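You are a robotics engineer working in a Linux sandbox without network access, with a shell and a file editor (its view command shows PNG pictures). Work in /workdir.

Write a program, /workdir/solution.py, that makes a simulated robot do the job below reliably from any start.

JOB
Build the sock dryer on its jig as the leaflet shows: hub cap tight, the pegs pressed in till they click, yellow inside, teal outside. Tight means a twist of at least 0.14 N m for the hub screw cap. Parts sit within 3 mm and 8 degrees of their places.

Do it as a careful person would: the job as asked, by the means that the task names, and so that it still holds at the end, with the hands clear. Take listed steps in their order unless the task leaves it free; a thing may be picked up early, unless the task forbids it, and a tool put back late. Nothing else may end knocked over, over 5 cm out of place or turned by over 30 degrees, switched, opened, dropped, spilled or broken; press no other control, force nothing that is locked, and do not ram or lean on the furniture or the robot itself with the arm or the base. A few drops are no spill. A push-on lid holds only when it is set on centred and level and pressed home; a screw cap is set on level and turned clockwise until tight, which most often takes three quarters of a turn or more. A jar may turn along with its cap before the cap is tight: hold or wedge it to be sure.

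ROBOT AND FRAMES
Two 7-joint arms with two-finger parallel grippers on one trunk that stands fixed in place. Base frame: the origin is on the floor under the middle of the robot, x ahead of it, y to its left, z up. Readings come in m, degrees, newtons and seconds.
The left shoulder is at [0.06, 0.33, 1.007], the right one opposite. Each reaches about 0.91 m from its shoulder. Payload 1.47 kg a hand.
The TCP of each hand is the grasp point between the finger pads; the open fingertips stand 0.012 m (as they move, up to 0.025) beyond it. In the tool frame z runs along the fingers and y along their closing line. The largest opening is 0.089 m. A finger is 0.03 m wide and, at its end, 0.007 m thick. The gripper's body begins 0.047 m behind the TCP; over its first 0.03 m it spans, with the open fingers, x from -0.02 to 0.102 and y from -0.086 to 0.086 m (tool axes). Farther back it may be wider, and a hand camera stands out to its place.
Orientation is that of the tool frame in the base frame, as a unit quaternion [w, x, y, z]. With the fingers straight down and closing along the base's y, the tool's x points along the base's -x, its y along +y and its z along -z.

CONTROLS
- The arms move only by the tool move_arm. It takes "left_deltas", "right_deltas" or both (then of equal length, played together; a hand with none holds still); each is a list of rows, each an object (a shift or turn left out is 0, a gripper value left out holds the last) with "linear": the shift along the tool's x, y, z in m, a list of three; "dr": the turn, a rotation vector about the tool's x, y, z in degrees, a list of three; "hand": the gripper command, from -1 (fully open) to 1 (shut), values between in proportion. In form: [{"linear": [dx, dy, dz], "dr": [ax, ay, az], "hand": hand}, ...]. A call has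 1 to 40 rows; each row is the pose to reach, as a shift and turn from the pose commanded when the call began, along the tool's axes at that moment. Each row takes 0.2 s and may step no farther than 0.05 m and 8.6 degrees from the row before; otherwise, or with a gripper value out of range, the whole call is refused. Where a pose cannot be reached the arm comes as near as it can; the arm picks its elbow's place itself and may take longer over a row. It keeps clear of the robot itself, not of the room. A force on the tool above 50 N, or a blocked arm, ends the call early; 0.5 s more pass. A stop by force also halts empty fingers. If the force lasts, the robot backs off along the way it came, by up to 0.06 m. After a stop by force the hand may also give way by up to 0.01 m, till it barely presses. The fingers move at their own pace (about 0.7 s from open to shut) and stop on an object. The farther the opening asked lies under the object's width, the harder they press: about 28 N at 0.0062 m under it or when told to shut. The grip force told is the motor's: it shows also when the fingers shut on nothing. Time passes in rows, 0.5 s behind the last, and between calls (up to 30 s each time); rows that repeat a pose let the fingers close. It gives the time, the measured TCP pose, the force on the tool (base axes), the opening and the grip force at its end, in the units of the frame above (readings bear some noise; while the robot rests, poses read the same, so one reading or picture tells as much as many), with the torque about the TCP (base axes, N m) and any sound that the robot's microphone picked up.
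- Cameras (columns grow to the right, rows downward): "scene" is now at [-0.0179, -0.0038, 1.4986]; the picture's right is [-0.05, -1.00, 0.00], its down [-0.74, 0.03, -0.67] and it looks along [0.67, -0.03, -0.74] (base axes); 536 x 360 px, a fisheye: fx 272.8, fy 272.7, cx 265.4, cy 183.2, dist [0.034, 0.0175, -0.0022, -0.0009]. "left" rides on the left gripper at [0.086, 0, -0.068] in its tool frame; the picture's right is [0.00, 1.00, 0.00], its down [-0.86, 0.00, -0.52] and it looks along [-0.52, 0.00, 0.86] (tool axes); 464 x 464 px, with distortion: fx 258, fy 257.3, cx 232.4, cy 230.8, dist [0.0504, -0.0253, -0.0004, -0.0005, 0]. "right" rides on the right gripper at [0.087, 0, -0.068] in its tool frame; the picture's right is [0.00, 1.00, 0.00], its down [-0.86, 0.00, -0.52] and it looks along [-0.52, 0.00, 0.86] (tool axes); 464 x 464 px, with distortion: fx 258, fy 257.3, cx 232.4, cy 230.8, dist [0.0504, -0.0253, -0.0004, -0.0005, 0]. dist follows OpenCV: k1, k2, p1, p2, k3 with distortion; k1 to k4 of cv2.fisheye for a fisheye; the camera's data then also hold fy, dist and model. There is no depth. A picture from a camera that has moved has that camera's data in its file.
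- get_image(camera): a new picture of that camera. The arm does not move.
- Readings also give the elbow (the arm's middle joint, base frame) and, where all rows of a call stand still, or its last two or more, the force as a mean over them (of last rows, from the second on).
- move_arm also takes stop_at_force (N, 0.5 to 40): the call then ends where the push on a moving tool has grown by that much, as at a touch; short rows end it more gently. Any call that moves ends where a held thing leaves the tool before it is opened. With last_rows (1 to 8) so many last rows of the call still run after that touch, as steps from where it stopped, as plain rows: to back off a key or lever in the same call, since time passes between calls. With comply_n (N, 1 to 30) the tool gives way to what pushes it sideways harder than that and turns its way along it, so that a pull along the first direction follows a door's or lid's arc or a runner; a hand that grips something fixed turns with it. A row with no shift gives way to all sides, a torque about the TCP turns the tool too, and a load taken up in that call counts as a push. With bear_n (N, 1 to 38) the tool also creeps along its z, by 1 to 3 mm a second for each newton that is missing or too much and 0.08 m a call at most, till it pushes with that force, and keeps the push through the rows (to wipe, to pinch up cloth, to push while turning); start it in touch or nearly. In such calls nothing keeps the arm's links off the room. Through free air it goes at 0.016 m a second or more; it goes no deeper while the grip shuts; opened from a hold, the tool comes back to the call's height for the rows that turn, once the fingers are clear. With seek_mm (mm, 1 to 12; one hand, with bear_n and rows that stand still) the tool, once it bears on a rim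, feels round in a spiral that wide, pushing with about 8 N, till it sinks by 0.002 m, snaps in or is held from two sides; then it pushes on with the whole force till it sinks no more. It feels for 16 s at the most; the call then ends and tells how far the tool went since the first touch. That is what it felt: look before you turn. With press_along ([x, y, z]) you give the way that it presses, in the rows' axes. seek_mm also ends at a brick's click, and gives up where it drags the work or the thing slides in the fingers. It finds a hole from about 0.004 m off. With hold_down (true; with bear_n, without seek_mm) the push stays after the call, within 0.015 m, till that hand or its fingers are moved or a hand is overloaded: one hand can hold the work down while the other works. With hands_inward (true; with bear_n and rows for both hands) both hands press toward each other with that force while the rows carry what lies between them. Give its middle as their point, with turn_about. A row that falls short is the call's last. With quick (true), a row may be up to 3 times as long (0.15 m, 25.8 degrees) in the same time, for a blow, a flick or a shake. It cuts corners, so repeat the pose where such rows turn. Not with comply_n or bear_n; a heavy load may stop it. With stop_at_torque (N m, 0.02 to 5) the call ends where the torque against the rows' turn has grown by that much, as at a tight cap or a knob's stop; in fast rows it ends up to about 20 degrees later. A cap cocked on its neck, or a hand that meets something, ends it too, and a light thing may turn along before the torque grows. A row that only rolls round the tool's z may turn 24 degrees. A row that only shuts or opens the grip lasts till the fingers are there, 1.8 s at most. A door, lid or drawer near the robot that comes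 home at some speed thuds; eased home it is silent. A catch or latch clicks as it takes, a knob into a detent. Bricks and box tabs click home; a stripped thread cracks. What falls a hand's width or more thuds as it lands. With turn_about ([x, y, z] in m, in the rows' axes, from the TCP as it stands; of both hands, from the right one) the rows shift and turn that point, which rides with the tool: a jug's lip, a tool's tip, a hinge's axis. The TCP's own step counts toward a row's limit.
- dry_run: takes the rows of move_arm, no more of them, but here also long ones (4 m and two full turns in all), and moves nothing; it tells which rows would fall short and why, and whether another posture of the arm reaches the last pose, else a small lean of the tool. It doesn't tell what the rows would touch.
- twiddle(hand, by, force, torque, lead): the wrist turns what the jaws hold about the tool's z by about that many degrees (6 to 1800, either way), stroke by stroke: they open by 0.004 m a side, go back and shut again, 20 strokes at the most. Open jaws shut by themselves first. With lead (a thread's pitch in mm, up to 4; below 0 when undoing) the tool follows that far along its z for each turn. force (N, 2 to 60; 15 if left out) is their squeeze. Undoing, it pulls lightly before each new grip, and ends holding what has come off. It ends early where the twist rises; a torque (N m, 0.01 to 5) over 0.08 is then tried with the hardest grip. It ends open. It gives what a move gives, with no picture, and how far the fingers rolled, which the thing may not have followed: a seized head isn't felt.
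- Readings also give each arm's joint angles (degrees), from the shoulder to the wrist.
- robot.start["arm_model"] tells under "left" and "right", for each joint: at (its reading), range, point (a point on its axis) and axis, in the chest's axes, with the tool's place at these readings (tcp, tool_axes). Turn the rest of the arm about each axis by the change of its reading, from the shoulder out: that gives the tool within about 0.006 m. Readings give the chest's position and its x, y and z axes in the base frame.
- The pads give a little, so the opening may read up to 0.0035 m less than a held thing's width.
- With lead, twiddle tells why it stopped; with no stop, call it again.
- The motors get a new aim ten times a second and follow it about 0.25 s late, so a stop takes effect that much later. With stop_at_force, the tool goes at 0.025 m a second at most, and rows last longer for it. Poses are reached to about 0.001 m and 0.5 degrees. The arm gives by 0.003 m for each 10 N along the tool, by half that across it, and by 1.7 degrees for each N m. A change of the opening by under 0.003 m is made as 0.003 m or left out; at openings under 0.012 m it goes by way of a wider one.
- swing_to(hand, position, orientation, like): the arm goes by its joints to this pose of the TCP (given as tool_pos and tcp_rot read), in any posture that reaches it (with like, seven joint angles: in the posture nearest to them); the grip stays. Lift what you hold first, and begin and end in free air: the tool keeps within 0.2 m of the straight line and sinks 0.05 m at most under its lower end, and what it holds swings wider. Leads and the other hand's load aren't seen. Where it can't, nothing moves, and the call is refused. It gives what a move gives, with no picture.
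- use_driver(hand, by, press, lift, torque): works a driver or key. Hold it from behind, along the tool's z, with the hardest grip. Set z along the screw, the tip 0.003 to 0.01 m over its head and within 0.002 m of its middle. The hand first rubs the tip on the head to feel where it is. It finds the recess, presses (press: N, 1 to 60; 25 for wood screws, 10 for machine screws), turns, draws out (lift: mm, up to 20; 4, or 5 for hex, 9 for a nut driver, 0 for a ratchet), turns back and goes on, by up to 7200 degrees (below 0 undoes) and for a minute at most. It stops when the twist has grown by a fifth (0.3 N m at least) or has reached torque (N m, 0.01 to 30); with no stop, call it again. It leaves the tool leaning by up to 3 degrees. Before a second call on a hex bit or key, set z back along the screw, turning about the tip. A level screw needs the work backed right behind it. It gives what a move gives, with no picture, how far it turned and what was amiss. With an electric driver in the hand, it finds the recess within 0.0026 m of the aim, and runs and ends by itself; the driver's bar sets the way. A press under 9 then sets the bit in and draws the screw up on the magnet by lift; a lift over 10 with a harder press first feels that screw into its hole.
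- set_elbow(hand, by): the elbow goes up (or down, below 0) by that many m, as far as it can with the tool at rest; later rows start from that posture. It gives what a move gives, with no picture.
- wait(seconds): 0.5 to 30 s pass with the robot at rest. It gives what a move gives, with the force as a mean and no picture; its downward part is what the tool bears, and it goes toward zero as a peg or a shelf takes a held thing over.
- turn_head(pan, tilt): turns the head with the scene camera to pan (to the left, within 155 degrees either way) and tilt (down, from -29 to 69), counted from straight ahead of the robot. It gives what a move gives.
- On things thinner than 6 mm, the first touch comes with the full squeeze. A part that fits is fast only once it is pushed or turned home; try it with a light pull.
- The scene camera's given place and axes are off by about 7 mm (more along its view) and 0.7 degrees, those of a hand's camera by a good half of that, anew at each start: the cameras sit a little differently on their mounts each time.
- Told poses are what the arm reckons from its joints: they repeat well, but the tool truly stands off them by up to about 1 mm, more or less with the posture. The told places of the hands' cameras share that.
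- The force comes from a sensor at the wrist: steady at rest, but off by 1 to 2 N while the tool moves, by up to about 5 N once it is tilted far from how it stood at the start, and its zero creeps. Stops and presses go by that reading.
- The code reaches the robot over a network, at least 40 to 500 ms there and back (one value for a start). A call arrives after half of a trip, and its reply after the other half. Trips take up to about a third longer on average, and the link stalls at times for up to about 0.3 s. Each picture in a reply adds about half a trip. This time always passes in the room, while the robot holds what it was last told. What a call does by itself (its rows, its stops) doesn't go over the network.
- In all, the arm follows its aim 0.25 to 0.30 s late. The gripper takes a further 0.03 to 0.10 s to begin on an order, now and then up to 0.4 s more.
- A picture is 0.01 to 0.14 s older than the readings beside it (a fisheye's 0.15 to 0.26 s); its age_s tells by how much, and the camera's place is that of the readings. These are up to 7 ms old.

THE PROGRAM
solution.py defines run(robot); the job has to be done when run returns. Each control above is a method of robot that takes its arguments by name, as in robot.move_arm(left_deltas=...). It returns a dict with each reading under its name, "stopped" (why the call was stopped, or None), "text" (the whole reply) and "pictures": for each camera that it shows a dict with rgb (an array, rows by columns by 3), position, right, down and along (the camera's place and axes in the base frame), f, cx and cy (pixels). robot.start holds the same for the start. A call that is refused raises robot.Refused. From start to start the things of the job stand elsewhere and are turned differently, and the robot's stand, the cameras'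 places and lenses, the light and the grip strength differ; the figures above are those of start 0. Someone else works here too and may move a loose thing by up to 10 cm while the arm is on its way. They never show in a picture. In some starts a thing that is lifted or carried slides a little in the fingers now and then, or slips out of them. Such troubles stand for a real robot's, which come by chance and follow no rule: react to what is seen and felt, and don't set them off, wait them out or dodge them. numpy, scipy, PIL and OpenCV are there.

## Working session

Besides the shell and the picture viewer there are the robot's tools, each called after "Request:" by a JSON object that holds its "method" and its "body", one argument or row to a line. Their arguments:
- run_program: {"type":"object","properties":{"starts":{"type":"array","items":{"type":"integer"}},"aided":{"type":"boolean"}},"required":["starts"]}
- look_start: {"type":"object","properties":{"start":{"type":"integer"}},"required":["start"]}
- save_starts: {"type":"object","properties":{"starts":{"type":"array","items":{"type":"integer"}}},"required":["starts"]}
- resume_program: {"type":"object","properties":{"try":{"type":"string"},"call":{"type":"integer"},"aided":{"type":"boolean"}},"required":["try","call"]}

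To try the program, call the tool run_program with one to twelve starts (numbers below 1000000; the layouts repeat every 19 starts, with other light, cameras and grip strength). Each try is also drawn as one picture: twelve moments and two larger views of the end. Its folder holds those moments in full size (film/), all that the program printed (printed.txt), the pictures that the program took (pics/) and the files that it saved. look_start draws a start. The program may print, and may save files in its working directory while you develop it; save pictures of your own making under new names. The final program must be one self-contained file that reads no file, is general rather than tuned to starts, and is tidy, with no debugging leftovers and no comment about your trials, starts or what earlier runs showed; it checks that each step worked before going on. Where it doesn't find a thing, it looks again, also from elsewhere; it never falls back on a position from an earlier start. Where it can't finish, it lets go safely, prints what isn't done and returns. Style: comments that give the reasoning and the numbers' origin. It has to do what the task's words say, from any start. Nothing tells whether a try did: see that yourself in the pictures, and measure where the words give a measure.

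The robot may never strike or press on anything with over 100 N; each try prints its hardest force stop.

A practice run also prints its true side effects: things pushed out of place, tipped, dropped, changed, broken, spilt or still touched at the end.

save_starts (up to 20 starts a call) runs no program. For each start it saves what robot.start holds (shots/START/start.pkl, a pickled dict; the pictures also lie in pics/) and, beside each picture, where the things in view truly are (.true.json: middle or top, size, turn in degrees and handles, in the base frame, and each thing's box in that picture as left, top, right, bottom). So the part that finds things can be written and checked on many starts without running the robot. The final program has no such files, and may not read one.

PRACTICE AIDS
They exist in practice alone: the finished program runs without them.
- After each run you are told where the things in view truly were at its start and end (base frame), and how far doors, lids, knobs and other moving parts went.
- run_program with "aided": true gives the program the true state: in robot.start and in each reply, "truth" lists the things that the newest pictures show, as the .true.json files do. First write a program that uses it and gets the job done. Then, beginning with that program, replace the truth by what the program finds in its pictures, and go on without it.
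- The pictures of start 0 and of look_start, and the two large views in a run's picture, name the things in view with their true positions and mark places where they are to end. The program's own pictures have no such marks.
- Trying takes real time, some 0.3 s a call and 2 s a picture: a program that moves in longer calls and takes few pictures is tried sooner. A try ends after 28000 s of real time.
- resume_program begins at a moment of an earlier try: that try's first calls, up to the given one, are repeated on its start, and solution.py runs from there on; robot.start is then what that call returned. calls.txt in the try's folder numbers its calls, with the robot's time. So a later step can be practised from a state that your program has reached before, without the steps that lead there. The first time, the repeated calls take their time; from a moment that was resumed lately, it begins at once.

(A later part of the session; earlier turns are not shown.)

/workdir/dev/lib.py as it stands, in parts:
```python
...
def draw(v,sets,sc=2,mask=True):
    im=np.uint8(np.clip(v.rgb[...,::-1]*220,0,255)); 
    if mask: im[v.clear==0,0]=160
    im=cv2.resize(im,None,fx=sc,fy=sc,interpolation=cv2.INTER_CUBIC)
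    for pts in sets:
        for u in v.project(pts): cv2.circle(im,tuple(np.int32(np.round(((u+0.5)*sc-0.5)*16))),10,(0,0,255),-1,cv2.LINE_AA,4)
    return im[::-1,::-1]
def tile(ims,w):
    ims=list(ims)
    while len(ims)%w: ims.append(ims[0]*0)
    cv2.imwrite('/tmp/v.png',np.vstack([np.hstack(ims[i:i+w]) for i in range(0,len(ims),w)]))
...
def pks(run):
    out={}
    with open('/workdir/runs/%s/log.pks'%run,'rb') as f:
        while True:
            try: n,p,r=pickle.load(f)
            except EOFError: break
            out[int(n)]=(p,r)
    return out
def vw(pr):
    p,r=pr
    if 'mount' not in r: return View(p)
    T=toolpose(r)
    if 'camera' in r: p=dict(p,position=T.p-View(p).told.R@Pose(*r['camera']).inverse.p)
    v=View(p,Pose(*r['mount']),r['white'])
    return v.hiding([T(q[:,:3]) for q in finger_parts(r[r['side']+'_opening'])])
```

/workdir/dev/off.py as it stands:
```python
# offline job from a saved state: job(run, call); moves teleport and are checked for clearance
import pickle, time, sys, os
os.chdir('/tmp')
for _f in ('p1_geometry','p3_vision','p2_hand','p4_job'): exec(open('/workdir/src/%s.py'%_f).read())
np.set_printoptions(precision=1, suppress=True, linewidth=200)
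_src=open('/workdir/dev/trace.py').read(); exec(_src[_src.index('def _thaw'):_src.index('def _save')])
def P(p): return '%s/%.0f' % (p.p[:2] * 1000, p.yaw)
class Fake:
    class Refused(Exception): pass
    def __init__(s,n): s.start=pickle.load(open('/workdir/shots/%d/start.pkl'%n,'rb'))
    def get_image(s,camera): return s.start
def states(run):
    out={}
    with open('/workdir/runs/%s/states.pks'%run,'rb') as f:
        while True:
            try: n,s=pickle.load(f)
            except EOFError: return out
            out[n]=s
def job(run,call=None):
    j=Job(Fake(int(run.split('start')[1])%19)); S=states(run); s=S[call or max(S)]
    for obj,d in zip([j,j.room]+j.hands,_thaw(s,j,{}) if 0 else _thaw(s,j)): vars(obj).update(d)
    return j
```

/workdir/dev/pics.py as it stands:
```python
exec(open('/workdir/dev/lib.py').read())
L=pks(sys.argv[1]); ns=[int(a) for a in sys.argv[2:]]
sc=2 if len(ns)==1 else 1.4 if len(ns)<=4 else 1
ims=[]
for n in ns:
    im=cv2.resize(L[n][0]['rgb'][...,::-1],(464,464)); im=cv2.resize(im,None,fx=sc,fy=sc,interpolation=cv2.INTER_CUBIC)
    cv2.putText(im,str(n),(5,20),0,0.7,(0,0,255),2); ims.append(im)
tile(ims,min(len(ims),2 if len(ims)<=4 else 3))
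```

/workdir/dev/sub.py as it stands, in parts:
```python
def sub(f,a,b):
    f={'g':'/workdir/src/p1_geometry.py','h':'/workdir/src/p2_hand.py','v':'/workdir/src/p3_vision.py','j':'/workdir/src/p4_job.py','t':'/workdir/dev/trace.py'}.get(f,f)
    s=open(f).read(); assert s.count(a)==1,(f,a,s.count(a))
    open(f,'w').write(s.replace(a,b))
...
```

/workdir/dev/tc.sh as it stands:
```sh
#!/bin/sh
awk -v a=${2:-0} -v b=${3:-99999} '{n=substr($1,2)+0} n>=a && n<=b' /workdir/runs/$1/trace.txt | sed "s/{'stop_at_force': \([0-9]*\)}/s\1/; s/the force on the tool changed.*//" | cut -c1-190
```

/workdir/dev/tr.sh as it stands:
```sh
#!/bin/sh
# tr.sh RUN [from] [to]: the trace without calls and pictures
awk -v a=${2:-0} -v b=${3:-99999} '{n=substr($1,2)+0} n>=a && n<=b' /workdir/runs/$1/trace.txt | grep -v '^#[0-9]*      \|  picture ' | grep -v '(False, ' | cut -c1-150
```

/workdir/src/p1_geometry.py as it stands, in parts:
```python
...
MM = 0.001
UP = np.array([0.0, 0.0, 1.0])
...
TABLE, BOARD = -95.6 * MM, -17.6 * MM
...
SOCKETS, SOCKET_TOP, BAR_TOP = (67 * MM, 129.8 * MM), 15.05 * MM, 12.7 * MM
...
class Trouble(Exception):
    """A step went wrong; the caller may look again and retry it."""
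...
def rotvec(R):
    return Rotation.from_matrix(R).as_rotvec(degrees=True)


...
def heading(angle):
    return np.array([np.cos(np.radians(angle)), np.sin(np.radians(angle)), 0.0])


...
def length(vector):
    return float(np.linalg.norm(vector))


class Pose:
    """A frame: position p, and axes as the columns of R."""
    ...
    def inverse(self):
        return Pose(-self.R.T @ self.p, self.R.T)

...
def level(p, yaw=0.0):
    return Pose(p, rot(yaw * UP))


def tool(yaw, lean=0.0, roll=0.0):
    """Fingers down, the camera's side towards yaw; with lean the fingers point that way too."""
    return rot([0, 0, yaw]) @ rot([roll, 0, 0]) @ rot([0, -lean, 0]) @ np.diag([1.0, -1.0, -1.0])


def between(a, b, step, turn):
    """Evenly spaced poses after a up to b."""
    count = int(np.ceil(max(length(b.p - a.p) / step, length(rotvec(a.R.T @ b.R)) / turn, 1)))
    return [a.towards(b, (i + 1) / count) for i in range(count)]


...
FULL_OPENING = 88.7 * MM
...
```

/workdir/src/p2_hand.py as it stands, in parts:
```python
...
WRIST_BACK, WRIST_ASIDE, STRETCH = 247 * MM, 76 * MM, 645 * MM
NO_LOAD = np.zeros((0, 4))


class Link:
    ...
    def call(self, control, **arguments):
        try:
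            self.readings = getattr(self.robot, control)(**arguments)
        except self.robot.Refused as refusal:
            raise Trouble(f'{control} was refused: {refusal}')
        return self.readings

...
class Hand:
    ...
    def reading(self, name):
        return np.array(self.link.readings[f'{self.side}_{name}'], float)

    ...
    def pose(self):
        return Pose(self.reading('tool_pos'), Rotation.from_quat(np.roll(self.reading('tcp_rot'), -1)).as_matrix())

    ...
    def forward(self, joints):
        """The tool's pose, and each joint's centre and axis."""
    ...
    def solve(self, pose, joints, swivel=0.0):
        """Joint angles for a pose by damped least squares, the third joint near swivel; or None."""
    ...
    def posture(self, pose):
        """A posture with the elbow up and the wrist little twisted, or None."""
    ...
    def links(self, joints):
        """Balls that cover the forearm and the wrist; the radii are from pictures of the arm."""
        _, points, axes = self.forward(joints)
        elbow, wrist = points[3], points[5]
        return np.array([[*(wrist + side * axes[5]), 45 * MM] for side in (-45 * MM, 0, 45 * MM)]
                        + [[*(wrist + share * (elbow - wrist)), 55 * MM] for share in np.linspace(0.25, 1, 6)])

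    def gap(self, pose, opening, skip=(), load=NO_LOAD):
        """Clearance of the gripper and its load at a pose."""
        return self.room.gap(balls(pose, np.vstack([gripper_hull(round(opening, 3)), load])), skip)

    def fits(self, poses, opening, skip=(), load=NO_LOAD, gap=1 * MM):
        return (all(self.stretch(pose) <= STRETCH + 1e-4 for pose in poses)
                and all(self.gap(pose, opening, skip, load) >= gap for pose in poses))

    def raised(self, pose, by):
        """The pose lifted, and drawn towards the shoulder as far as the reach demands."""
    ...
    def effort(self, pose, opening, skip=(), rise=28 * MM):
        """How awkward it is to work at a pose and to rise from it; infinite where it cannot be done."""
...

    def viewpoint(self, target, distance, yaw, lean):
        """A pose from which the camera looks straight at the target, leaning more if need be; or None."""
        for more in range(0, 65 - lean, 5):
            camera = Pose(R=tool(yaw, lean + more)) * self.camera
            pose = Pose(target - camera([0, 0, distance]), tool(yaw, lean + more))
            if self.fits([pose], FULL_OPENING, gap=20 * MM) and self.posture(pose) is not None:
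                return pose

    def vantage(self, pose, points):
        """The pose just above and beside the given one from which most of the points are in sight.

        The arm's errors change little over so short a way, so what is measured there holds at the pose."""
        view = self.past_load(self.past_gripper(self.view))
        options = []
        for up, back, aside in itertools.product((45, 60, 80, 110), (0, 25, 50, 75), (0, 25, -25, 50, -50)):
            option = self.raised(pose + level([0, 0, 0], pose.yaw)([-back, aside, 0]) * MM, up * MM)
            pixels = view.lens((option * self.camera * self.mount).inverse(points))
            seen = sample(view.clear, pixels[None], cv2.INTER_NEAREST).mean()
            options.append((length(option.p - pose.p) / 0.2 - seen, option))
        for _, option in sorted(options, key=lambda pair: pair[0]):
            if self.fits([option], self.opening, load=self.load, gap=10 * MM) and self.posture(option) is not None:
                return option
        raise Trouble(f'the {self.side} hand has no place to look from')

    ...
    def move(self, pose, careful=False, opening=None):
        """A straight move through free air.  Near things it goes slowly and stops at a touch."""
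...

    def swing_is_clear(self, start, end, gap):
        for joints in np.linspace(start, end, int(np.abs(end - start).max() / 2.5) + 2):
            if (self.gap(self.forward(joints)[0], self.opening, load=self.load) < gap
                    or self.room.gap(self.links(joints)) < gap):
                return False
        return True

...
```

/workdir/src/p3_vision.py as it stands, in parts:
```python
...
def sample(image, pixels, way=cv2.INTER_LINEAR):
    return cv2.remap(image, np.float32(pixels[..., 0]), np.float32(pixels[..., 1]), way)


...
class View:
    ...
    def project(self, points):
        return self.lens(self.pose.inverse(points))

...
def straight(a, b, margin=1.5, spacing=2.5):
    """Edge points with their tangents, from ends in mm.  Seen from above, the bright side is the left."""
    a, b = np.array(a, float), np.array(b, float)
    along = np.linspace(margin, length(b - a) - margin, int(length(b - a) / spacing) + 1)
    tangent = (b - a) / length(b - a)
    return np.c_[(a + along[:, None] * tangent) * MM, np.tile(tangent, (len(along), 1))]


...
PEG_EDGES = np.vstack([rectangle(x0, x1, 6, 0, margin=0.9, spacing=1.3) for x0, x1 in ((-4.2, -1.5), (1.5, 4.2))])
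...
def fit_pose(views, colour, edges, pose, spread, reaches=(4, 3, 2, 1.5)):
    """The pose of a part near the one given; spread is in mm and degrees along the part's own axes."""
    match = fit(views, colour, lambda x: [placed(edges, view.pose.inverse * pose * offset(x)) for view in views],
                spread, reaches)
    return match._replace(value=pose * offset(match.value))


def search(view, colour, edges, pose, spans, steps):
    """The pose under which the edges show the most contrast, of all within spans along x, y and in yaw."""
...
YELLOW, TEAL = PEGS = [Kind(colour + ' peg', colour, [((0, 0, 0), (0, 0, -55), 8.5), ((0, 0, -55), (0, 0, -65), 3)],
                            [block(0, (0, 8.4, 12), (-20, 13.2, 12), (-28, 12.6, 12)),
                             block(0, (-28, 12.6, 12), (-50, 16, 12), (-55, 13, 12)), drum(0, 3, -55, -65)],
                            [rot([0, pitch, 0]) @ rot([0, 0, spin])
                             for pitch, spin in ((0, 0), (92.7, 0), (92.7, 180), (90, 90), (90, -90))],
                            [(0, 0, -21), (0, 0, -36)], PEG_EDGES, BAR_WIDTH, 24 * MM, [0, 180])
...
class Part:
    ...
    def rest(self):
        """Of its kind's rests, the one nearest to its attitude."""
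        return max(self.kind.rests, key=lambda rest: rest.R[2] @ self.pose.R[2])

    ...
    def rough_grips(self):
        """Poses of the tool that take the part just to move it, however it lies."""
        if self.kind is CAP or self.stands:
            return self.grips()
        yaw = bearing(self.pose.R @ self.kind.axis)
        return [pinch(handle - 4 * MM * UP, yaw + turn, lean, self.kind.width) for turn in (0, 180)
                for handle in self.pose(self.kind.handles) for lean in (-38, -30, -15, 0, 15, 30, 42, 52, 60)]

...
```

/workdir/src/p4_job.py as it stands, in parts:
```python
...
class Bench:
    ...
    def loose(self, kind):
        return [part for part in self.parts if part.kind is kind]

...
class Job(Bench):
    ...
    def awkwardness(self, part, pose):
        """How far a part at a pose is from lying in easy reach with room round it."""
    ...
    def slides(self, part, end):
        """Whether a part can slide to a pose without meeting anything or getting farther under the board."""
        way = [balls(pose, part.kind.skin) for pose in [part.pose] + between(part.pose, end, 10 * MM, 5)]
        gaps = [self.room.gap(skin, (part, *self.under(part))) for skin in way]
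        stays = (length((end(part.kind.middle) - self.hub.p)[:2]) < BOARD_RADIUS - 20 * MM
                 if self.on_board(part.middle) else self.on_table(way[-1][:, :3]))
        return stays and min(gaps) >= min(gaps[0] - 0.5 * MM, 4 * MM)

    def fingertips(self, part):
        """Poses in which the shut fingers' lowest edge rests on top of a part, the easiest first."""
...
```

```bash
cd /workdir && sed -n '4,72p;130,198p;336,358p;431,549p' src/p3_vision.py
```

```text
BOARD_COLOUR = np.array([0.86, 0.71, 0.52])
# Weights of red, green and blue under which each plastic is brighter than all around it.
CHANNELS = {'white': (0, 0, 1), 'teal': (-1.5, 0.75, 0.75), 'yellow': (0, 1.6, -1.1)}
# Blue over red hardly depends on the shade: 0.2 on yellow, 0.58 on wood, 1 on white, 2.5 on teal.
BLUENESS = {'yellow': (0, 0.38), 'wood': (0.42, 0.74), 'white': (0.8, 1.35), 'teal': (1.5, np.inf)}


def offset(values):
    """A small pose from three shifts in mm and three turns in degrees."""
    return Pose(np.asarray(values[:3]) * MM, rot(values[3:6]))


def sample(image, pixels, way=cv2.INTER_LINEAR):
    return cv2.remap(image, np.float32(pixels[..., 0]), np.float32(pixels[..., 1]), way)


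def shows(rgb, colour):
    low, high = BLUENESS[colour]
    blueness = rgb[..., 2] / np.maximum(rgb[..., 0], 0.01)
    return (blueness > low) & (blueness < high) & (rgb.max(-1) > (0.45 if colour == 'white' else 0.12))


class View:
    """A picture, its lens, the camera's pose, and which pixels are not hidden by something nearer."""

    def __init__(self, picture, mount=Pose(), white=255):
        self.rgb = np.float32(picture['rgb'] / white)
        self.focal, self.centre = np.array([[picture['f'], picture['fy']], [picture['cx'], picture['cy']]])
        self.distortion, self.fisheye = np.array(picture['dist']), picture['model'] == 'fisheye'
        u, _, vt = np.linalg.svd(np.array([picture['right'], picture['down'], picture['along']], float).T)
        self.told = Pose(picture['position'], u @ vt)
        self.pose = self.told * mount
        self.clear = np.pad(np.ones(np.array(self.rgb.shape[:2]) - 8, np.uint8), 4)

    def lens(self, local):
        """Pixels of points given in the camera's frame."""
        x, y = (local[..., axis] / np.maximum(local[..., 2], 1e-3) for axis in (0, 1))
        d = self.distortion
        if self.fisheye:
            radius = np.hypot(x, y) + 1e-9
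            angle = np.arctan(radius)
            scale = angle * np.polyval([*d[::-1], 1], angle ** 2) / radius
            x, y = x * scale, y * scale
        else:
            square = np.minimum(x * x + y * y, 2)  # beyond the picture's corners the polynomial folds back
            scale = 1 + d[0] * square + d[1] * square ** 2
            x, y = (x * scale + 2 * d[2] * x * y + d[3] * (square + 2 * x * x),
                    y * scale + 2 * d[3] * x * y + d[2] * (square + 2 * y * y))
        return np.clip(np.stack([x, y], -1) * self.focal + self.centre, -5000, 5000)

    def project(self, points):
        return self.lens(self.pose.inverse(points))

    def hiding(self, solids, margin=3):
        """This view without the pixels on which convex solids (arrays of points) fall."""
        view = copy.copy(self)
        view.clear = self.clear.copy()
        for points in solids:
            hull = cv2.convexHull(np.int32(np.round(self.project(points))))
            cv2.fillConvexPoly(view.clear, hull, 0)
            cv2.polylines(view.clear, [hull], True, 0, 2 * margin)
        return view

    def colours(self, points):
        """For a 2-d array of points their colours, and whether they are in sight."""
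        pixels = self.project(points)
        return sample(self.rgb, pixels), sample(self.clear, pixels, cv2.INTER_NEAREST) > 0


# The ends of a peg's two jaws.
PEG_EDGES = np.vstack([rectangle(x0, x1, 6, 0, margin=0.9, spacing=1.3) for x0, x1 in ((-4.2, -1.5), (1.5, 4.2))])


def nearest_edges(view, image, edges, reach):
    """Across each edge (in the camera's frame), the strongest fall of brightness within reach pixels.

    Gives its pixel, the direction searched, a weight for its contrast, and whether it is in sight."""
    pixels = view.lens(edges[:, :3])
    tangents = view.lens(edges[:, :3] + 1e-4 * edges[:, 3:]) - pixels
    tangents /= np.linalg.norm(tangents, axis=1)[:, None] + 1e-12
    normals = np.c_[-tangents[:, 1], tangents[:, 0]]
    steps = np.arange(-reach - 2, reach + 2.01, 0.25)
    lines = pixels[:, None] + steps[:, None] * normals[:, None]
    profiles = sum(sample(image, lines + aside * tangents[:, None], cv2.INTER_CUBIC) for aside in (-0.7, 0, 0.7)) / 3
    fall = -np.gradient(cv2.GaussianBlur(profiles, (0, 1), 2), 0.25, axis=1)
    if image.ndim == 3:  # any change of colour counts
        fall = np.linalg.norm(fall, axis=2)
    before, here, after = fall[:, :-2], fall[:, 1:-1], fall[:, 2:]
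    steps = steps[1:-1]
    peaks = np.where((here >= before) & (here > after) & (np.abs(steps) <= reach),
                     here * np.exp(-0.5 * (steps / reach) ** 2), 0)
    best = peaks.argmax(1)
    a, b, c = (values[np.arange(len(best)), best] for values in (before, here, after))
    found = pixels + (steps[best] + 0.125 * (a - c) / np.minimum(a - 2 * b + c, -1e-9))[:, None] * normals
    seen = sample(view.clear, pixels[None], cv2.INTER_NEAREST)[0] > 0
    # The pictures' grain makes falls of up to 0.01 a pixel.
    return found, normals, seen * (peaks.max(1) > 0) * np.clip((b - 0.01) / 0.035, 0, 1), seen


Match = collections.namedtuple('Match', 'value score seen')


def fit(views, colour, model, spread, reaches, start=0):
    """Finds the small values x for which the edges model(x), one set a view, lie on the pictures' edges.

    spread tells how far each value may be off.  One more value is fitted with them: by how many pixels
    blur has swollen the bright areas.  The match also tells which share of the edges in sight fits
    (score), and which share is in sight (seen)."""
    images = [view.rgb @ np.float32(CHANNELS[colour]) if colour else view.rgb for view in views]
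    spread = np.r_[spread, 0.3]
    x, free = np.zeros(len(spread)), np.nonzero(spread)[0]
    x[:-1] = start
    for reach in reaches:
        found, normals, weights, seen = map(np.concatenate, zip(*(
            nearest_edges(*both, reach) for both in zip(views, images, model(x[:-1])))))

        def misses(x):
            pixels = np.vstack([view.lens(edges[:, :3]) for view, edges in zip(views, model(x[:-1]))])
            return ((pixels - found) * normals).sum(1) + x[-1]

        miss = misses(x)
        J = np.array([(misses(x + 0.01 * np.eye(len(x))[i]) - miss) / 0.01 for i in free]).T
        for scale in np.maximum(reach / 2 * 0.6 ** np.arange(8), 0.25):
            trust = weights / (1 + (miss / scale) ** 2) / 0.3 ** 2  # a good edge is found to 0.3 pixels
            step = -np.linalg.solve(J.T @ (J * trust[:, None]) + np.diag(spread[free] ** -2.0),
                                    J.T @ (trust * miss) + x[free] / spread[free] ** 2)
            x[free] += step
            miss = miss + J @ step
    return Match(x[:-1], ((weights > 0.25) & (np.abs(miss) < 0.7)).sum() / max(seen.sum(), 1), seen.mean())


def fit_pose(views, colour, edges, pose, spread, reaches=(4, 3, 2, 1.5)):
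    """The pose of a part near the one given; spread is in mm and degrees along the part's own axes."""
    match = fit(views, colour, lambda x: [placed(edges, view.pose.inverse * pose * offset(x)) for view in views],
                spread, reaches)
    return match._replace(value=pose * offset(match.value))


def spot_pegs(view, middle, half, colour):
    """Matches of the pegs that stand upright with their tops on the level of the middle.

    Where one stands, nearly all of an upright line shows its colour; the rest is its spring and slots."""
    points = grid(middle, half, 1.5 * MM)
    line = np.mean([presence(view, points - depth * MM * UP, colour) > 0 for depth in range(0, 49, 8)], 0)
    scores = cv2.GaussianBlur(line, (0, 0), 1.5)
    scores *= cv2.blur(line, (21, 21)) < 0.55  # the cap is wider than any peg
    matches = [orient_peg(view, points[place], colour) for place in peaks(scores, 0.65, 14)]
    return [match for match in matches if match.score > 0.6 and match.seen > 0.8]


def orient_peg(view, top, colour):
    pose = search(view, colour, PEG_EDGES, level(top), (9, 9, 90), (1, 1, 15))
    return fit_pose([view], colour, PEG_EDGES, pose, (1, 1, 0.7, 0, 0, 8), (2, 1.5, 1.2))


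# ---------------------------------------------------------------------------------- fallen parts

# A part that has slipped out of the fingers may lie in any attitude, so its edges are not known beforehand.
# It is found by its silhouette in several views instead.
Clue = collections.namedtuple('Clue', 'view votes')
# Steps along, across and round the upright, then up, in pitch and in roll, that each move a part by about 1 mm.


class Kind:
    """One kind of part; its measures are given in mm.

    body: cylinders (one end, other end, radius) that enclose it.  pieces: its shape, as convex pieces.
    rests: the turns that give the attitudes in which it rests, the right one first.
    handles: points on its axis where the fingers can take it in any attitude.
    width, opening: between the pads, and of the fingers before and after.  turns: under which it fits its seat."""

    def __init__(self, name, colour, body, pieces, rests, handles, edges, width, opening, turns):
        self.name, self.colour, self.pieces, self.edges, self.turns = name, colour, pieces, edges, turns
        self.handles, self.width, self.opening = np.array(handles) * MM, width, opening
        self.body = [(np.array(a) * MM, np.array(b) * MM, radius * MM) for a, b, radius in body]
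        skin = []
        for a, b, radius in self.body:
            across = np.linalg.svd([b - a])[2][1:]
            skin += [[*(middle + radius * heading(angle)[:2] @ across), 0] for angle in range(0, 360, 30)
                     for middle in np.linspace(a, b, int(length(b - a) / (10 * MM)) + 2)]
        self.skin, self.corners = np.array(skin), np.vstack(pieces)
        self.middle, self.axis = self.skin[:, :3].mean(0), self.body[0][1] - self.body[0][0]
        # Its poses when it rests with its middle over the origin of a level top.
        self.rests = [Pose(-np.r_[(R @ self.middle)[:2], (self.corners @ R[2]).min()], R) for R in rests]

    def solids(self, pose):
        for a, b, radius in self.body:
            a, b = pose(a), pose(b)
            lying = radius * length((b - a)[:2]) / length(b - a)
            inset = 0.75 * lying * (b - a) / length(b - a)  # as the room's solids have round ends
            yield a + inset, b - inset, radius, max(a[2], b[2]) + lying


# On its side, an arm rests on its root and its middle socket; on its back, on its root and its end socket.
ARM = Kind('arm', 'white', [((-8.8, 0, 8.8), (138.2, 0, 8.8), 8.8)],
           [block(4.05, (0, 25.7, 11.7), (17.6, 25.7, 11.7)), block(73, (0, 113, 11.7), (12.7, 113, 11.7)),
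            drum(67, 8.4, 0, 15.05), drum(129.8, 8.4, 0, 15.05)],
           [rot([0, pitch, 0]) @ rot([roll, 0, 0]) for roll, pitch in ((0, 0), (90, -1.9), (-90, -1.9), (180, 1.3))],
           [(38, 0, 6.35), (98, 0, 6.35)], ARM_EDGES, BAR_WIDTH, 24 * MM, [0])
CAP = Kind('cap', 'teal', [((0, 0, 0), (0, 0, 2), 29.3), ((0, 0, 0), (0, 0, 18), 16)],
           [drum(0, 29.3, 0, 2), drum(0, 16, 2, 18)], [np.eye(3)],
           [(0, 0, 9)], CAP_EDGES, 2 * KNOB_RADIUS, 43 * MM, range(0, 360, 15))
# A peg that has toppled lies on a flat side, or on the two bulges of its profile.
YELLOW, TEAL = PEGS = [Kind(colour + ' peg', colour, [((0, 0, 0), (0, 0, -55), 8.5), ((0, 0, -55), (0, 0, -65), 3)],
                            [block(0, (0, 8.4, 12), (-20, 13.2, 12), (-28, 12.6, 12)),
                             block(0, (-28, 12.6, 12), (-50, 16, 12), (-55, 13, 12)), drum(0, 3, -55, -65)],
                            [rot([0, pitch, 0]) @ rot([0, 0, spin])
                             for pitch, spin in ((0, 0), (92.7, 0), (92.7, 180), (90, 90), (90, -90))],
                            [(0, 0, -21), (0, 0, -36)], PEG_EDGES, BAR_WIDTH, 24 * MM, [0, 180])
                       for colour in ('yellow', 'teal')]


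class Part:
    def __init__(self, kind, pose):
        self.kind, self.pose = kind, pose

    @property
    def middle(self):
        return self.pose(self.kind.middle)

    @property
    def rest(self):
        """Of its kind's rests, the one nearest to its attitude."""
        return max(self.kind.rests, key=lambda rest: rest.R[2] @ self.pose.R[2])

    @property
    def askew(self):
        return self.rest.R[2] @ self.pose.R[2] < np.cos(np.radians(4))

    @property
    def fallen(self):
        return self.askew or self.rest is not self.kind.rests[0]

    @property
    def stands(self):
        return self.kind in PEGS and self.rest is self.kind.rests[0]

    @property
    def skin(self):
        return balls(self.pose, self.kind.skin)

    @property
    def slack(self):
        """How far the part can slide down in the fingers without falling out."""
        return 30 * MM if self.stands else 0

    def fills(self, opening):
        """Whether the fingers may be holding the part; a fallen one perhaps across its corners."""
        return -2.5 * MM < opening - self.kind.width < (6.5 if self.fallen else 2.5) * MM

    def grips(self):
        """Poses of the tool that take the part."""
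        kind, pose = self.kind, self.pose
        if kind is ARM:  # on the bar, as near the root as the fingers clear the hub
            places = [(pose([36 * MM, 0, 2 * MM]), pose.yaw + turn, lean)
                      for turn in (0, 180) for lean in range(-20, 46, 5)]
        elif kind is CAP:  # on the knob, 2 mm above the flange
            places = [(pose([0, 0, 4 * MM]), yaw, lean) for yaw in range(0, 360, 10) for lean in range(0, 57, 4)]
        else:  # the farther the tool leans, the higher it has to stay over the other pegs
            places = [(pose([0, 0, np.interp(lean, (15, 60), (-30, -20)) * MM]), pose.yaw + turn, lean)
                      for turn in (0, 180) for lean in range(0, 68, 3)]
        return [pinch(point, yaw, lean, kind.width) for point, yaw, lean in places]

    def rough_grips(self):
        """Poses of the tool that take the part just to move it, however it lies."""
        if self.kind is CAP or self.stands:
            return self.grips()
        yaw = bearing(self.pose.R @ self.kind.axis)
        return [pinch(handle - 4 * MM * UP, yaw + turn, lean, self.kind.width) for turn in (0, 180)
                for handle in self.pose(self.kind.handles) for lean in (-38, -30, -15, 0, 15, 30, 42, 52, 60)]

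    def refit(self, view):
        """The match of the part in a close view, near the pose that it is thought to have."""
        kind = self.kind
        if kind is ARM:
            return fit_arm(view, search(view, 'white', ARM_EDGES, self.pose, (6, 6, 4), (1, 1, 1)))
        if kind is CAP:
            return fit_cap(view, search(view, 'teal', CAP_EDGES, self.pose, (10, 10, 0), (2, 2, 1)))
        pose = search(view, kind.colour, PEG_EDGES, self.pose, (4, 4, 10), (0.5, 0.8, 5))
        return fit_pose([view], None, PEG_EDGES, pose, (1, 1, 0.7, 0, 0, 3), (2, 1.5))
```

```bash
cd /workdir && cat > dev/t14.py <<'EOF'
exec(open('/workdir/dev/lib.py').read())
run, x, y, yaw, n0 = sys.argv[1], float(sys.argv[2]), float(sys.argv[3]), float(sys.argv[4]), int(sys.argv[5])
L = pks(run); out = []
for n in sorted(L):
    if n < n0 or L[n][1]['side'] == 'scene': continue
    v = vw(L[n]); hub = Pose(*L[n][1]['hub'])
    p = level([x * MM, y * MM, hub.p[2] + BOARD + SOCKET_TOP + 55 * MM], yaw)
    if sample(v.clear, v.project(p(PEG_EDGES[:, :3]))[None], cv2.INTER_NEAREST).mean() < 0.9 or v.pose.inverse(p.p)[2] < 0.03: continue
    best = None
    for dz in (0, 3):
        q = search(v, 'yellow', PEG_EDGES, p + dz * MM * UP, (4, 4, 10), (0.5, 0.8, 5))
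        m = fit_pose([v], None, PEG_EDGES, q, (1, 1, 0.1, 0, 0, 3), (2, 1.5))
        out.append('#%d dz%d %s/%.0f %.2f d%.0f' % (n, dz, np.round((m.value.p - p.p)[:2] * 1000, 1), m.value.yaw, m.score, 1000 * length(v.pose.p - p.p)))
for a, b in zip(out[::2], out[1::2]): print(a, '|', b)
EOF
python3 dev/t14.py 046_start78 710 -62 90 476; echo; python3 dev/t14.py 046_start84 710 -61 90 486; grep "plan -> ('teal" runs/046_start78/trace.txt runs/046_start84/trace.txt | cut -d: -f2 | sed "s/plan -> //; s/'//g" | cut -c1-90
```

```text
#593 dz0 [-3.2  4.6]/97 0.13 d168 | #593 dz3 [-4.1  1.6]/99 0.13 d168
#663 dz0 [-3.3  0.4]/93 0.75 d120 | #663 dz3 [-4.7  0.8]/95 0.94 d120

#632 dz0 [2.5 2.7]/78 0.13 d163 | #632 dz3 [-2.6  3.6]/95 0.09 d163
#699 dz0 [ 1.4 -0.9]/90 0.87 d116 | #699 dz3 [ 0.9 -0.4]/90 0.85 d116
#544 (teal peg, right, [ 712.2 -311.   799.6]/2.5, slot 90, yaw 2, lean, 60, 0)
#578 (teal peg, right, [ 712.1 -268.6  799.9]/1.5, slot -30, yaw 1, lean, 57, 0)
#613 (teal peg, right, [ 712.  -227.4  799.7]/-0.6, slot 30, yaw -1, lean, 57, 0)
#648 (teal peg, right, [ 766.2 -310.7  799.6]/0.4, slot -90, yaw 0, lean, 3, 180)
#681 (teal peg, right, [ 766.  -268.7  799.7]/-0.2, slot 150, yaw -0, lean, 3, 180)
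#715 (teal peg, right, [ 766.  -227.2  799.6]/0.0, slot -150, yaw 0, lean, 3, 180)
#582 (teal peg, right, [ 712.4 -311.9  799.7]/1.5, slot 90, yaw 1, lean, 60, 0)
#617 (teal peg, right, [ 712.5 -269.9  799.7]/0.6, slot -30, yaw 1, lean, 57, 0)
#651 (teal peg, right, [ 712.6 -229.1  799.6]/-0.7, slot 30, yaw -1, lean, 57, 0)
#684 (teal peg, right, [ 766.4 -312.3  799.6]/0.4, slot -90, yaw 0, lean, 3, 180)
#719 (teal peg, right, [ 766.5 -270.4  799.6]/0.1, slot 150, yaw 0, lean, 3, 180)
#754 (teal peg, right, [ 766.4 -229.   799.6]/-0.6, slot -150, yaw -1, lean, 3, 180)
```

```bash
cd /workdir && dev/tc.sh 046_start78 544 650 | grep -E 'swing|move_ r ([4-9]|1[0-9])  ' | awk '{$1=$1; print}' | sed 's/ F .*//' | tr '\n' ';'; echo; echo; dev/tc.sh 046_start84 582 686 | grep -E 'swing|move_ r ([4-9]|1[0-9])  ' | awk '{$1=$1; print}' | sed 's/ F .*//' | tr '\n' ';'; echo; python3 dev/pics.py 046_start82 8 11
```

```text
#545 move_ r 5 [ 629.7 -17. 1031.4];#546 swing r 0 [ 772.4 -137.9 889. ];#547 swing r 0 [ 698.2 -311.5 850. ];#556 move_ r 4 [ 698.2 -311.5 923.6];#557 swing r 0 [ 773.6 -175. 955.4];#558 swing r 0 [ 659.2 96.9 1139.9];#559 move_ r 9 [660.2 96.6 928.7];#562 move_ r 4 [708.3 173.9 941.2];#575 move_ r 12 [709.9 172.5 883.8];#579 swing r 0 [ 700.6 -268.2 1010.1];#580 move_ r 7 [ 699.7 -268.8 850.2];#589 move_ r 11 [ 700.6 -269.6 1093.4];#590 swing r 0 [713.3 -68.7 981.8];#591 swing r 0 [765.3 -59.3 927.7];#610 move_ r 12 [833.2 -40.9 883.2];#615 swing r 0 [777.3 3.3 927.8];#616 swing r 0 [ 700. -226.7 939.9];#617 move_ r 4 [ 699.1 -227.5 850.3];#626 move_ r 5 [ 699.7 -227.3 952.6];#627 swing r 0 [ 765.2 119.5 1017.5];#628 move_ r 4 [764.5 119.8 927.4];#645 move_ r 12 [833.3 101.1 883. ];#649 move_ r 4 [ 834.5 97.6 1012.2];#650 swing r 0 [ 766.9 -309.5 840.5];

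#583 move_ r 5 [ 628.5 -16.1 1030. ];#584 swing r 0 [ 768.8 -132.8 888.2];#585 swing r 0 [ 698.5 -312.7 850. ];#594 move_ r 4 [ 698.7 -311.6 922.6];#595 swing r 0 [ 781.1 -159.3 957.3];#596 swing r 0 [ 660.2 120. 1137.6];#597 move_ r 9 [660.1 120.4 927.7];#614 move_ r 12 [710.2 170.6 882.7];#618 swing r 0 [ 700.3 -270.4 1010.4];#619 move_ r 7 [ 700.1 -269.7 850.6];#628 move_ r 11 [ 700.6 -271.3 1093.4];#629 swing r 0 [712.5 -70. 976.6];#630 swing r 0 [764.9 -59.6 928.8];#648 move_ r 12 [832.7 -42.3 882.7];#653 swing r 0 [778.9 25.2 987.5];#654 swing r 0 [ 699.9 -229.1 1009.8];#655 move_ r 7 [ 700.2 -229. 849.8];#664 move_ r 5 [ 699.6 -227.6 953.1];#665 swing r 0 [ 765.3 119.4 1018.1];#666 move_ r 4 [765.1 119. 928.4];#681 move_ r 12 [832.8 100.2 882.8];#685 move_ r 4 [ 831.6 97.3 1009.4];#686 swing r 0 [ 765.5 -313.4 840.4];
```

View /tmp/v.png

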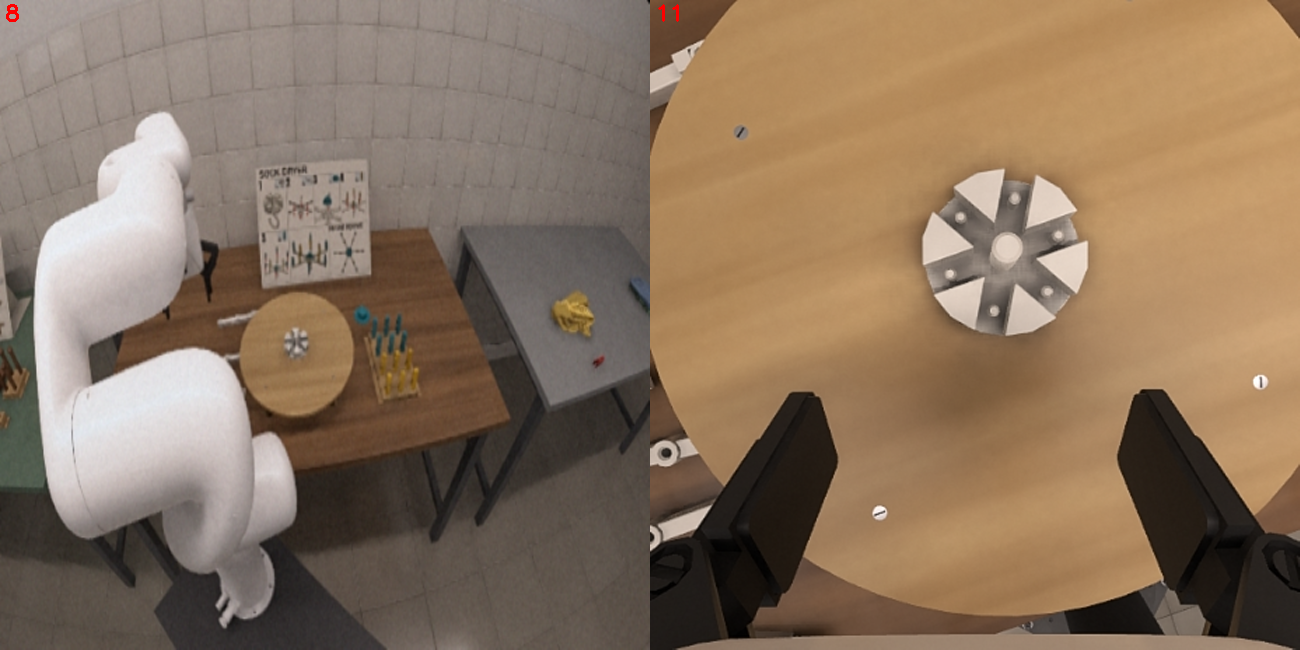

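```bash
cd /workdir && grep -c REFUSED runs/046_start*/trace.txt | tr '\n' ' '; cp -r src dev/bak7 && python3 - <<'EOF'
p='src/p2_hand.py'
s=open(p).read()
a=s.index('    def swing_is_clear(self')
s=s[:a]+'''    def clearance(self, joints):
        """Of the gripper, its load and the forearm in a posture."""
        return min(self.gap(self.forward(joints)[0], self.opening, load=self.load), self.room.gap(self.links(joints)))

    def swing_is_clear(self, start, end, gap):
        postures = np.linspace(start, end, int(np.abs(end - start).max() / 2.5) + 2)
        return all(self.clearance(joints) >= gap for joints in postures)

    def legs(self, start, end, halvings=3):
        """Postures after start up to end, so near each other that a swing between them is almost straight.

        In a swing the joints turn in step.  Where that arc would stray by 0.2 m or sag by 0.05 m, the robot
        refuses it or takes another way than the one that was checked."""
        postures = np.linspace(start, end, 9)
        poses = [self.forward(joints)[0] for joints in postures]
        off = np.array([pose.p for pose in poses]) - np.linspace(poses[0].p, poses[-1].p, 9)
        if not halvings or np.linalg.norm(off, axis=1).max() < 0.1 and off[:, 2].min() > -20 * MM:
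            return [end]
        middle = self.solve(self.raised(poses[4], -off[4, 2]), postures[4], postures[4, 2])
        middle = postures[4] if middle is None else middle
        return self.legs(start, middle, halvings - 1) + self.legs(middle, end, halvings - 1)

    def ladder(self, pose, joints):
        """Heights above a pose at which the arm is in free air, each with a posture like the one given."""
        rungs = [(height, self.solve(self.raised(pose, height), joints, joints[2]))
                 for height in np.array([0, 20, 40, 65, 90, 120, 160, 210, 260]) * MM]
        return [(height, joints) for height, joints in rungs
                if joints is not None and self.clearance(joints) >= SWING_GAP + 2 * MM]

    def route(self, starts, ends):
        """Postures that lead up one ladder, across and down the other, no higher than need be."""
        now = self.reading('joint angles')
        for (up, first), (down, last) in sorted(itertools.product(starts, ends),
                                                key=lambda pair: pair[0][0] + pair[1][0]):
            stops = [now] + [first] * bool(up) + [last] + [ends[0][1]] * bool(down > ends[0][0])
            route = [joints for leg in itertools.pairwise(stops) for joints in self.legs(*leg)]
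            if all(self.swing_is_clear(*leg, SWING_GAP) for leg in itertools.pairwise([now] + route)):
                return route
        raise Trouble(f'the {self.side} hand has no clear way to its goal')

    def travel(self, goal):
        """Goes to a pose, no higher than need be, so that a part would not fall far.

        On straight moves the arm picks its own posture, and on long ones its elbow may sink to the table.
        So they only lead into free air and out of it, and swings by the joints do the rest."""
        here = self.pose
        if (length(goal.p - here.p) < 0.1 and length(rotvec(here.R.T @ goal.R)) < 12
                and self.fits(between(here, goal, 10 * MM, 4), self.opening, load=self.load, gap=8 * MM)):
            return self.move(goal)
        final = self.posture(goal)
        ends = [] if final is None else self.ladder(goal, final)
        for _ in range(6):
            now = self.reading('joint angles')
            starts = self.ladder(self.forward(now)[0], now)
            if not starts or not ends:
                break
            if starts[0][0]:
                self.move(self.raised(self.pose, starts[0][0] + 4 * MM))
            elif all(self.swing(joints) for joints in self.route(starts, ends)):
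                return self.move(goal, careful=self.gap(goal, self.opening, load=self.load) < SWING_GAP)
        raise Trouble(f'the {self.side} hand cannot reach its goal')

    def swing(self, joints):
        """Swings to a posture, if the way there is clear from where the arm truly is; tells whether it was."""
        if not self.swing_is_clear(self.reading('joint angles'), joints, SWING_GAP - 5 * MM):
            return False
        pose = self.forward(joints)[0]
        reply = self.link.call('swing_to', hand=self.side, position=pose.p.tolist(), like=joints.tolist(),
                               orientation=np.roll(Rotation.from_matrix(pose.R).as_quat(), 1).tolist())
        self.aim = self.pose if reply['stopped'] else pose
        if reply['stopped']:
            raise Trouble(f'the {self.side} hand was stopped in a swing')
        return True
'''
s=s.replace('''NO_LOAD = np.zeros((0, 4))
''','''SWING_GAP = 16 * MM  # the arm model is good to 6 mm, and a swing is fast
NO_LOAD = np.zeros((0, 4))
''')
old=s[s.index('    def viewpoint('):s.index('    def vantage(')]
new='''    def viewpoint(self, target, distance, yaw, lean):
        """A pose from which the camera looks straight at the target, at the lean nearest to that asked; or None."""
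        for other in sorted(range(0, 61, 5), key=lambda other: (other < lean, abs(other - lean))):
            camera = Pose(R=tool(yaw, other)) * self.camera
            pose = Pose(target - camera([0, 0, distance]), tool(yaw, other))
            if self.fits([pose], FULL_OPENING, gap=20 * MM) and self.posture(pose) is not None:
                return pose

'''
s=s.replace(old,new)
open(p,'w').write(s)
EOF
python3 --version; dev/tr.sh 046_start79 744 835 | grep -v 'fit \[' | cut -c1-170 | head -30
```

```text
runs/046_start76/trace.txt:2 runs/046_start77/trace.txt:3 runs/046_start78/trace.txt:2 runs/046_start79/trace.txt:2 runs/046_start80/trace.txt:1 runs/046_start81/trace.txt:2 runs/046_start82/trace.txt:4 runs/046_start83/trace.txt:2 runs/046_start84/trace.txt:4 runs/046_start85/trace.txt:2 Python 3.13.15
#744 fit_one TROUBLE the right hand was stopped on its way
#766 survey -> t
#797 spot_fallen 3 0.94 0.72 2s
#797 examine -> (array([ 800.8, -221.6,  730. ]), 'teal peg [ 797.7 -238.6  736. ] rest3 yaw -98')
#797 fit_one STATE 796 teal peg t=1242
#797 relay -> False
#797 plan -> ('teal peg', 'right', '[ 766.5 -228.3  800. ]/0.6', 'slot -150', 'yaw 1', 'lean', 3, 180)
#803 measure -> (True, '[ 766.8 -228.1  800.3]/0.5')
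#809 hold [0. 0. 0.] [0. 0. 0.]
#814 hold [0. 0. 0.] [0. 0. 0.]
#814 fit_seated_arm -> [0.6 0.4 0.1]/-0.5
#817 lower -> 0.0
#819 touch -> 7.7
#827 press -> (True, 'dz -0.4', array([ 1.9,  0.7, 18.1]))
#827 ease (array([ -4.9,  -3.3, -15.9]), array([-0.7,  1.3,  0.6]))
#828 ease -> (array([-0.2,  0.5, -0.2]), array([ 0.1, -0.2, -0.5]), array([0.5, 0.9, 2.6]))
#831 fit_one STATE 831 teal peg t=1300
#831 relay -> False
#831 plan -> None
#831 fit_one TROUBLE no teal peg lies where it can be taken
```

```bash
cd /workdir && grep -h -A1 REFUSED runs/046_start7[678]/trace.txt | grep -v '^--' | sed 's/ F .*//; s/  */ /g' | cut -c1-170; cat > dev/t15.py <<'EOF'
exec(open('/workdir/dev/off.py').read())
j = job('046_start79', 831); part = j.loose(TEAL)[0]
print(part.middle * 1000, part.rest.R[2], part.askew, [np.int32(h[:2] * 1000) for h in j.holes])
print('gap', {str(k) if not isinstance(k, Part) else 'p': round(j.room.gap(part.skin, set(j.room.solids) - {k} | {'table'}) * 1000) for k in j.room.solids})
h = j.workers[1] if j.workers[1].side == 'right' else j.workers[0]
print([round(h.effort(g, 0.024, [part]), 1) for g in part.rough_grips()])
print(len(j.fingertips(part)), j.awkwardness(part, part.pose))
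print([a for a in range(0, 360, 20) if j.slides(part, part.pose + 0.04 * heading(a))])
EOF
python3 dev/t15.py; python3 dev/pics.py 046_start79 788
```

```text
#335 REFUSED [660. 89.3 968.6] [ 24.5 40.3 -0. 72.3 53.3 57.1 -91.9] from [ 9.1 -1.2 -1.7 146.1 22.7 -13.5 -17.2]
#336 REFUSED [ 684.5 -137.9 937.3] [ 16.8 19.5 -0.9 109.2 38. 21.8 -54.6] from [ 9.1 -1.2 -1.7 146.1 22.7 -13.5 -17.2]
#337 swing r 0 [ 651.5 -238.2 942. ]
#361 REFUSED [660.8 88.3 967.7] [ 24.3 40.4 -0. 72.3 53.5 57.3 -91.9] from [ 9. -0.9 -1.2 145.8 25.8 -13.7 -19.3]
#362 REFUSED [ 685.2 -136. 936.8] [ 16.7 19.8 -0.6 109. 39.7 21.8 -55.6] from [ 9. -0.9 -1.2 145.8 25.8 -13.7 -19.3]
#363 swing r 0 [ 651.5 -237.4 940.7]
#719 REFUSED [ 766.4 -211.6 921. ] [ 4.3 32. -0.2 97.2 -82.3 1.9 76.2] from [-25.1 22.2 -0.4 117.9 -96.7 -50.8 49.3]
#720 swing r 0 [ 698.1 -275.5 923.4]
#351 REFUSED [659.8 89. 967.7] [ 24.4 40.5 -0. 72. 53.3 57.5 -92.1] from [ 12.1 -0.9 -3. 145.3 30.1 -13.7 -23.1]
#352 REFUSED [ 684.2 -126.9 939.5] [ 18.2 19.8 -1.5 108.7 41.7 21.9 -57.6] from [ 12.1 -0.9 -3. 145.3 30.1 -13.7 -23.1]
#353 swing r 0 [ 652. -227.8 943.2]
[ 797.7 -238.6  736. ] [-0.  1.  0.] False [array([ 604, -311], dtype=int32), array([ 604, -269], dtype=int32), array([ 604, -227], dtype=int32), array([ 659, -313], dtype=int32), array([ 658, -271], dtype=int32), array([ 659, -229], dtype=int32), array([ 712, -311], dtype=int32), array([ 712, -270], dtype=int32), array([ 713, -227], dtype=int32), array([ 766, -312], dtype=int32), array([ 766, -270], dtype=int32), array([ 766, -228], dtype=int32)]
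gap {'jig': 40, 'hub': 40, 'leaflet': 40, 'rack': -11, '(<__main__.Kind object at 0x7efcbb60aba0>, 5)': 40, '(<__main__.Kind object at 0x7efcbb60aba0>, 1)': 40, '(<__main__.Kind object at 0x7efcbb60aba0>, 2)': 40, '(<__main__.Kind object at 0x7efcbb60aba0>, 0)': 40, '(<__main__.Kind object at 0x7efcbb60aba0>, 4)': 40, '(<__main__.Kind object at 0x7efcbb60aba0>, 3)': 40, '(<__main__.Kind object at 0x7efcbb6ce0d0>, 0)': 40, '(<__main__.Kind object at 0x7efcbb6ce210>, 2)': 40, '(<__main__.Kind object at 0x7efcbb6ce210>, 0)': 40, '(<__main__.Kind object at 0x7efcbb6ce210>, 1)': 40, '(<__main__.Kind object at 0x7efcbb6ce210>, 5)': 40, '(<__main__.Kind object at 0x7efcbb6ce210>, 3)': 40, '(<__main__.Kind object at 0x7efcbb6ce210>, 4)': 40, '(<__main__.Kind object at 0x7efcbb617ce0>, 2)': 40, '(<__main__.Kind object at 0x7efcbb617ce0>, 0)': 40, '(<__main__.Kind object at 0x7efcbb617ce0>, 1)': 40, '(<__main__.Kind object at 0x7efcbb617ce0>, 5)': 40, 'p': -8, '(<__main__.Kind object at 0x7efcbb617ce0>, 4)': 40}
[inf, inf, inf, inf, inf, inf, inf, inf, inf, inf, inf, inf, inf, inf, inf, inf, inf, inf, inf, inf, inf, inf, inf, inf, inf, inf, inf, inf, inf, inf, inf, inf, inf, inf, inf, inf]
0 0.1539811843312578
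[0, 20, 40, 60, 80, 280, 300, 320, 340]Traceback (most recent call last):
  File "/workdir/dev/pics.py", line 6, in <module>
    im=cv2.resize(L[n][0]['rgb'][...,::-1],(464,464)); im=cv2.resize(im,None,fx=sc,fy=sc,interpolation=cv2.INTER_CUBIC)
                  ~^^^
KeyError: 788
```

```bash
cd /workdir && python3 - <<'EOF'
p='src/p2_hand.py'
s=open(p).read()
a=s.index('    def swing(self, joints):')
s=s[:a]+'''    def swing(self, joints):
        """Swings to a posture, if the way there is clear from where the arm truly is; tells whether it got there."""
        now = self.reading('joint angles')
        if not self.swing_is_clear(now, joints, SWING_GAP - 5 * MM):
            return False
        for share in (1, 0.5, 0.25):  # a swing that is refused is often taken in parts
            like = now + share * (joints - now)
            pose = self.forward(like)[0]
            try:
                reply = self.link.call('swing_to', hand=self.side, position=pose.p.tolist(), like=like.tolist(),
                                       orientation=np.roll(Rotation.from_matrix(pose.R).as_quat(), 1).tolist())
            except Trouble:
                continue
            self.aim = self.pose if reply['stopped'] else pose
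            if reply['stopped']:
                raise Trouble(f'the {self.side} hand was stopped in a swing')
            return share == 1
        raise Trouble(f'the {self.side} arm refuses to swing')
'''
s=s.replace("        for _ in range(6):\n            now = self.reading('joint angles')","        for _ in range(10):\n            now = self.reading('joint angles')")
open(p,'w').write(s)
EOF
for a in "046_start77 621 720" "046_start83 682 760" "046_start79 503 620" "046_start80 343 420"; do set -- $a; echo == $1; dev/tr.sh $a | grep -E 'survey|examine|set_down|slide |relay -> True' | cut -c1-130; done; dev/tc.sh 046_start80 343 400 | grep picture | head -3;  dev/tc.sh 046_start79 766 797 | grep picture | tr '\n' ' ' | sed 's/  picture//g'
```

```text
== 046_start77
#644 survey -> t t t t
#684 examine -> (array([ 658.5, -288.4,  729.5]), 'teal peg [ 674.3 -285.7  753.5] rest3 yaw 9')
#695 set_down ('teal peg [ 604.3 -313.6  762.5] rest0 yaw -140', 'right', 52, -38, 0.014)
#705 relay -> True
== 046_start83
#705 survey -> t t
#745 examine -> (array([ 736.6, -349.3,  730.1]), 'teal peg [ 735.5 -346.3  746.3] rest1 askew [-0.9  0.  -0.3] yaw 78')
#753 set_down ('teal peg [556.3 363.8 737.5] rest1 yaw 60', 'right', 60, 43, 0.012)
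== 046_start79
#526 survey -> t t y y t t t t
== 046_start80
#366 survey -> t t t y y t y y t y t
#393 examine -> (array([805.9, 143.5, 731.3]), False)
#405 examine -> (array([819.8, -71.1, 731.3]), False)
#414 examine -> (array([1012.4,   -8.1,  731.3]), False)
#348   picture right
#351   picture right
#354   picture right
#766  left #772  right #775  right #781  left #784  left #790  right #793  right #797  right 
```

```bash
cd /workdir && python3 - <<'EOF'
exec(open('/workdir/dev/lib.py').read())
L=pks('046_start79'); ims=[]
for n in (772,775,793):
    v=vw(L[n]); 
    pts=[np.array([[x,y,z]])*MM for x in (579,791) for y in (-203,-337) for z in (730,746)]
    im=draw(v,pts,sc=2,mask=False)[::-1,::-1]
    u=np.int32(v.project(np.array([0.78,-0.26,0.74]))*2); u=np.clip(u,215,928-215)
    ims.append(im[u[1]-215:u[1]+215,u[0]-215:u[0]+215])
tile(ims,3)
EOF
```

```text
(no output)
```

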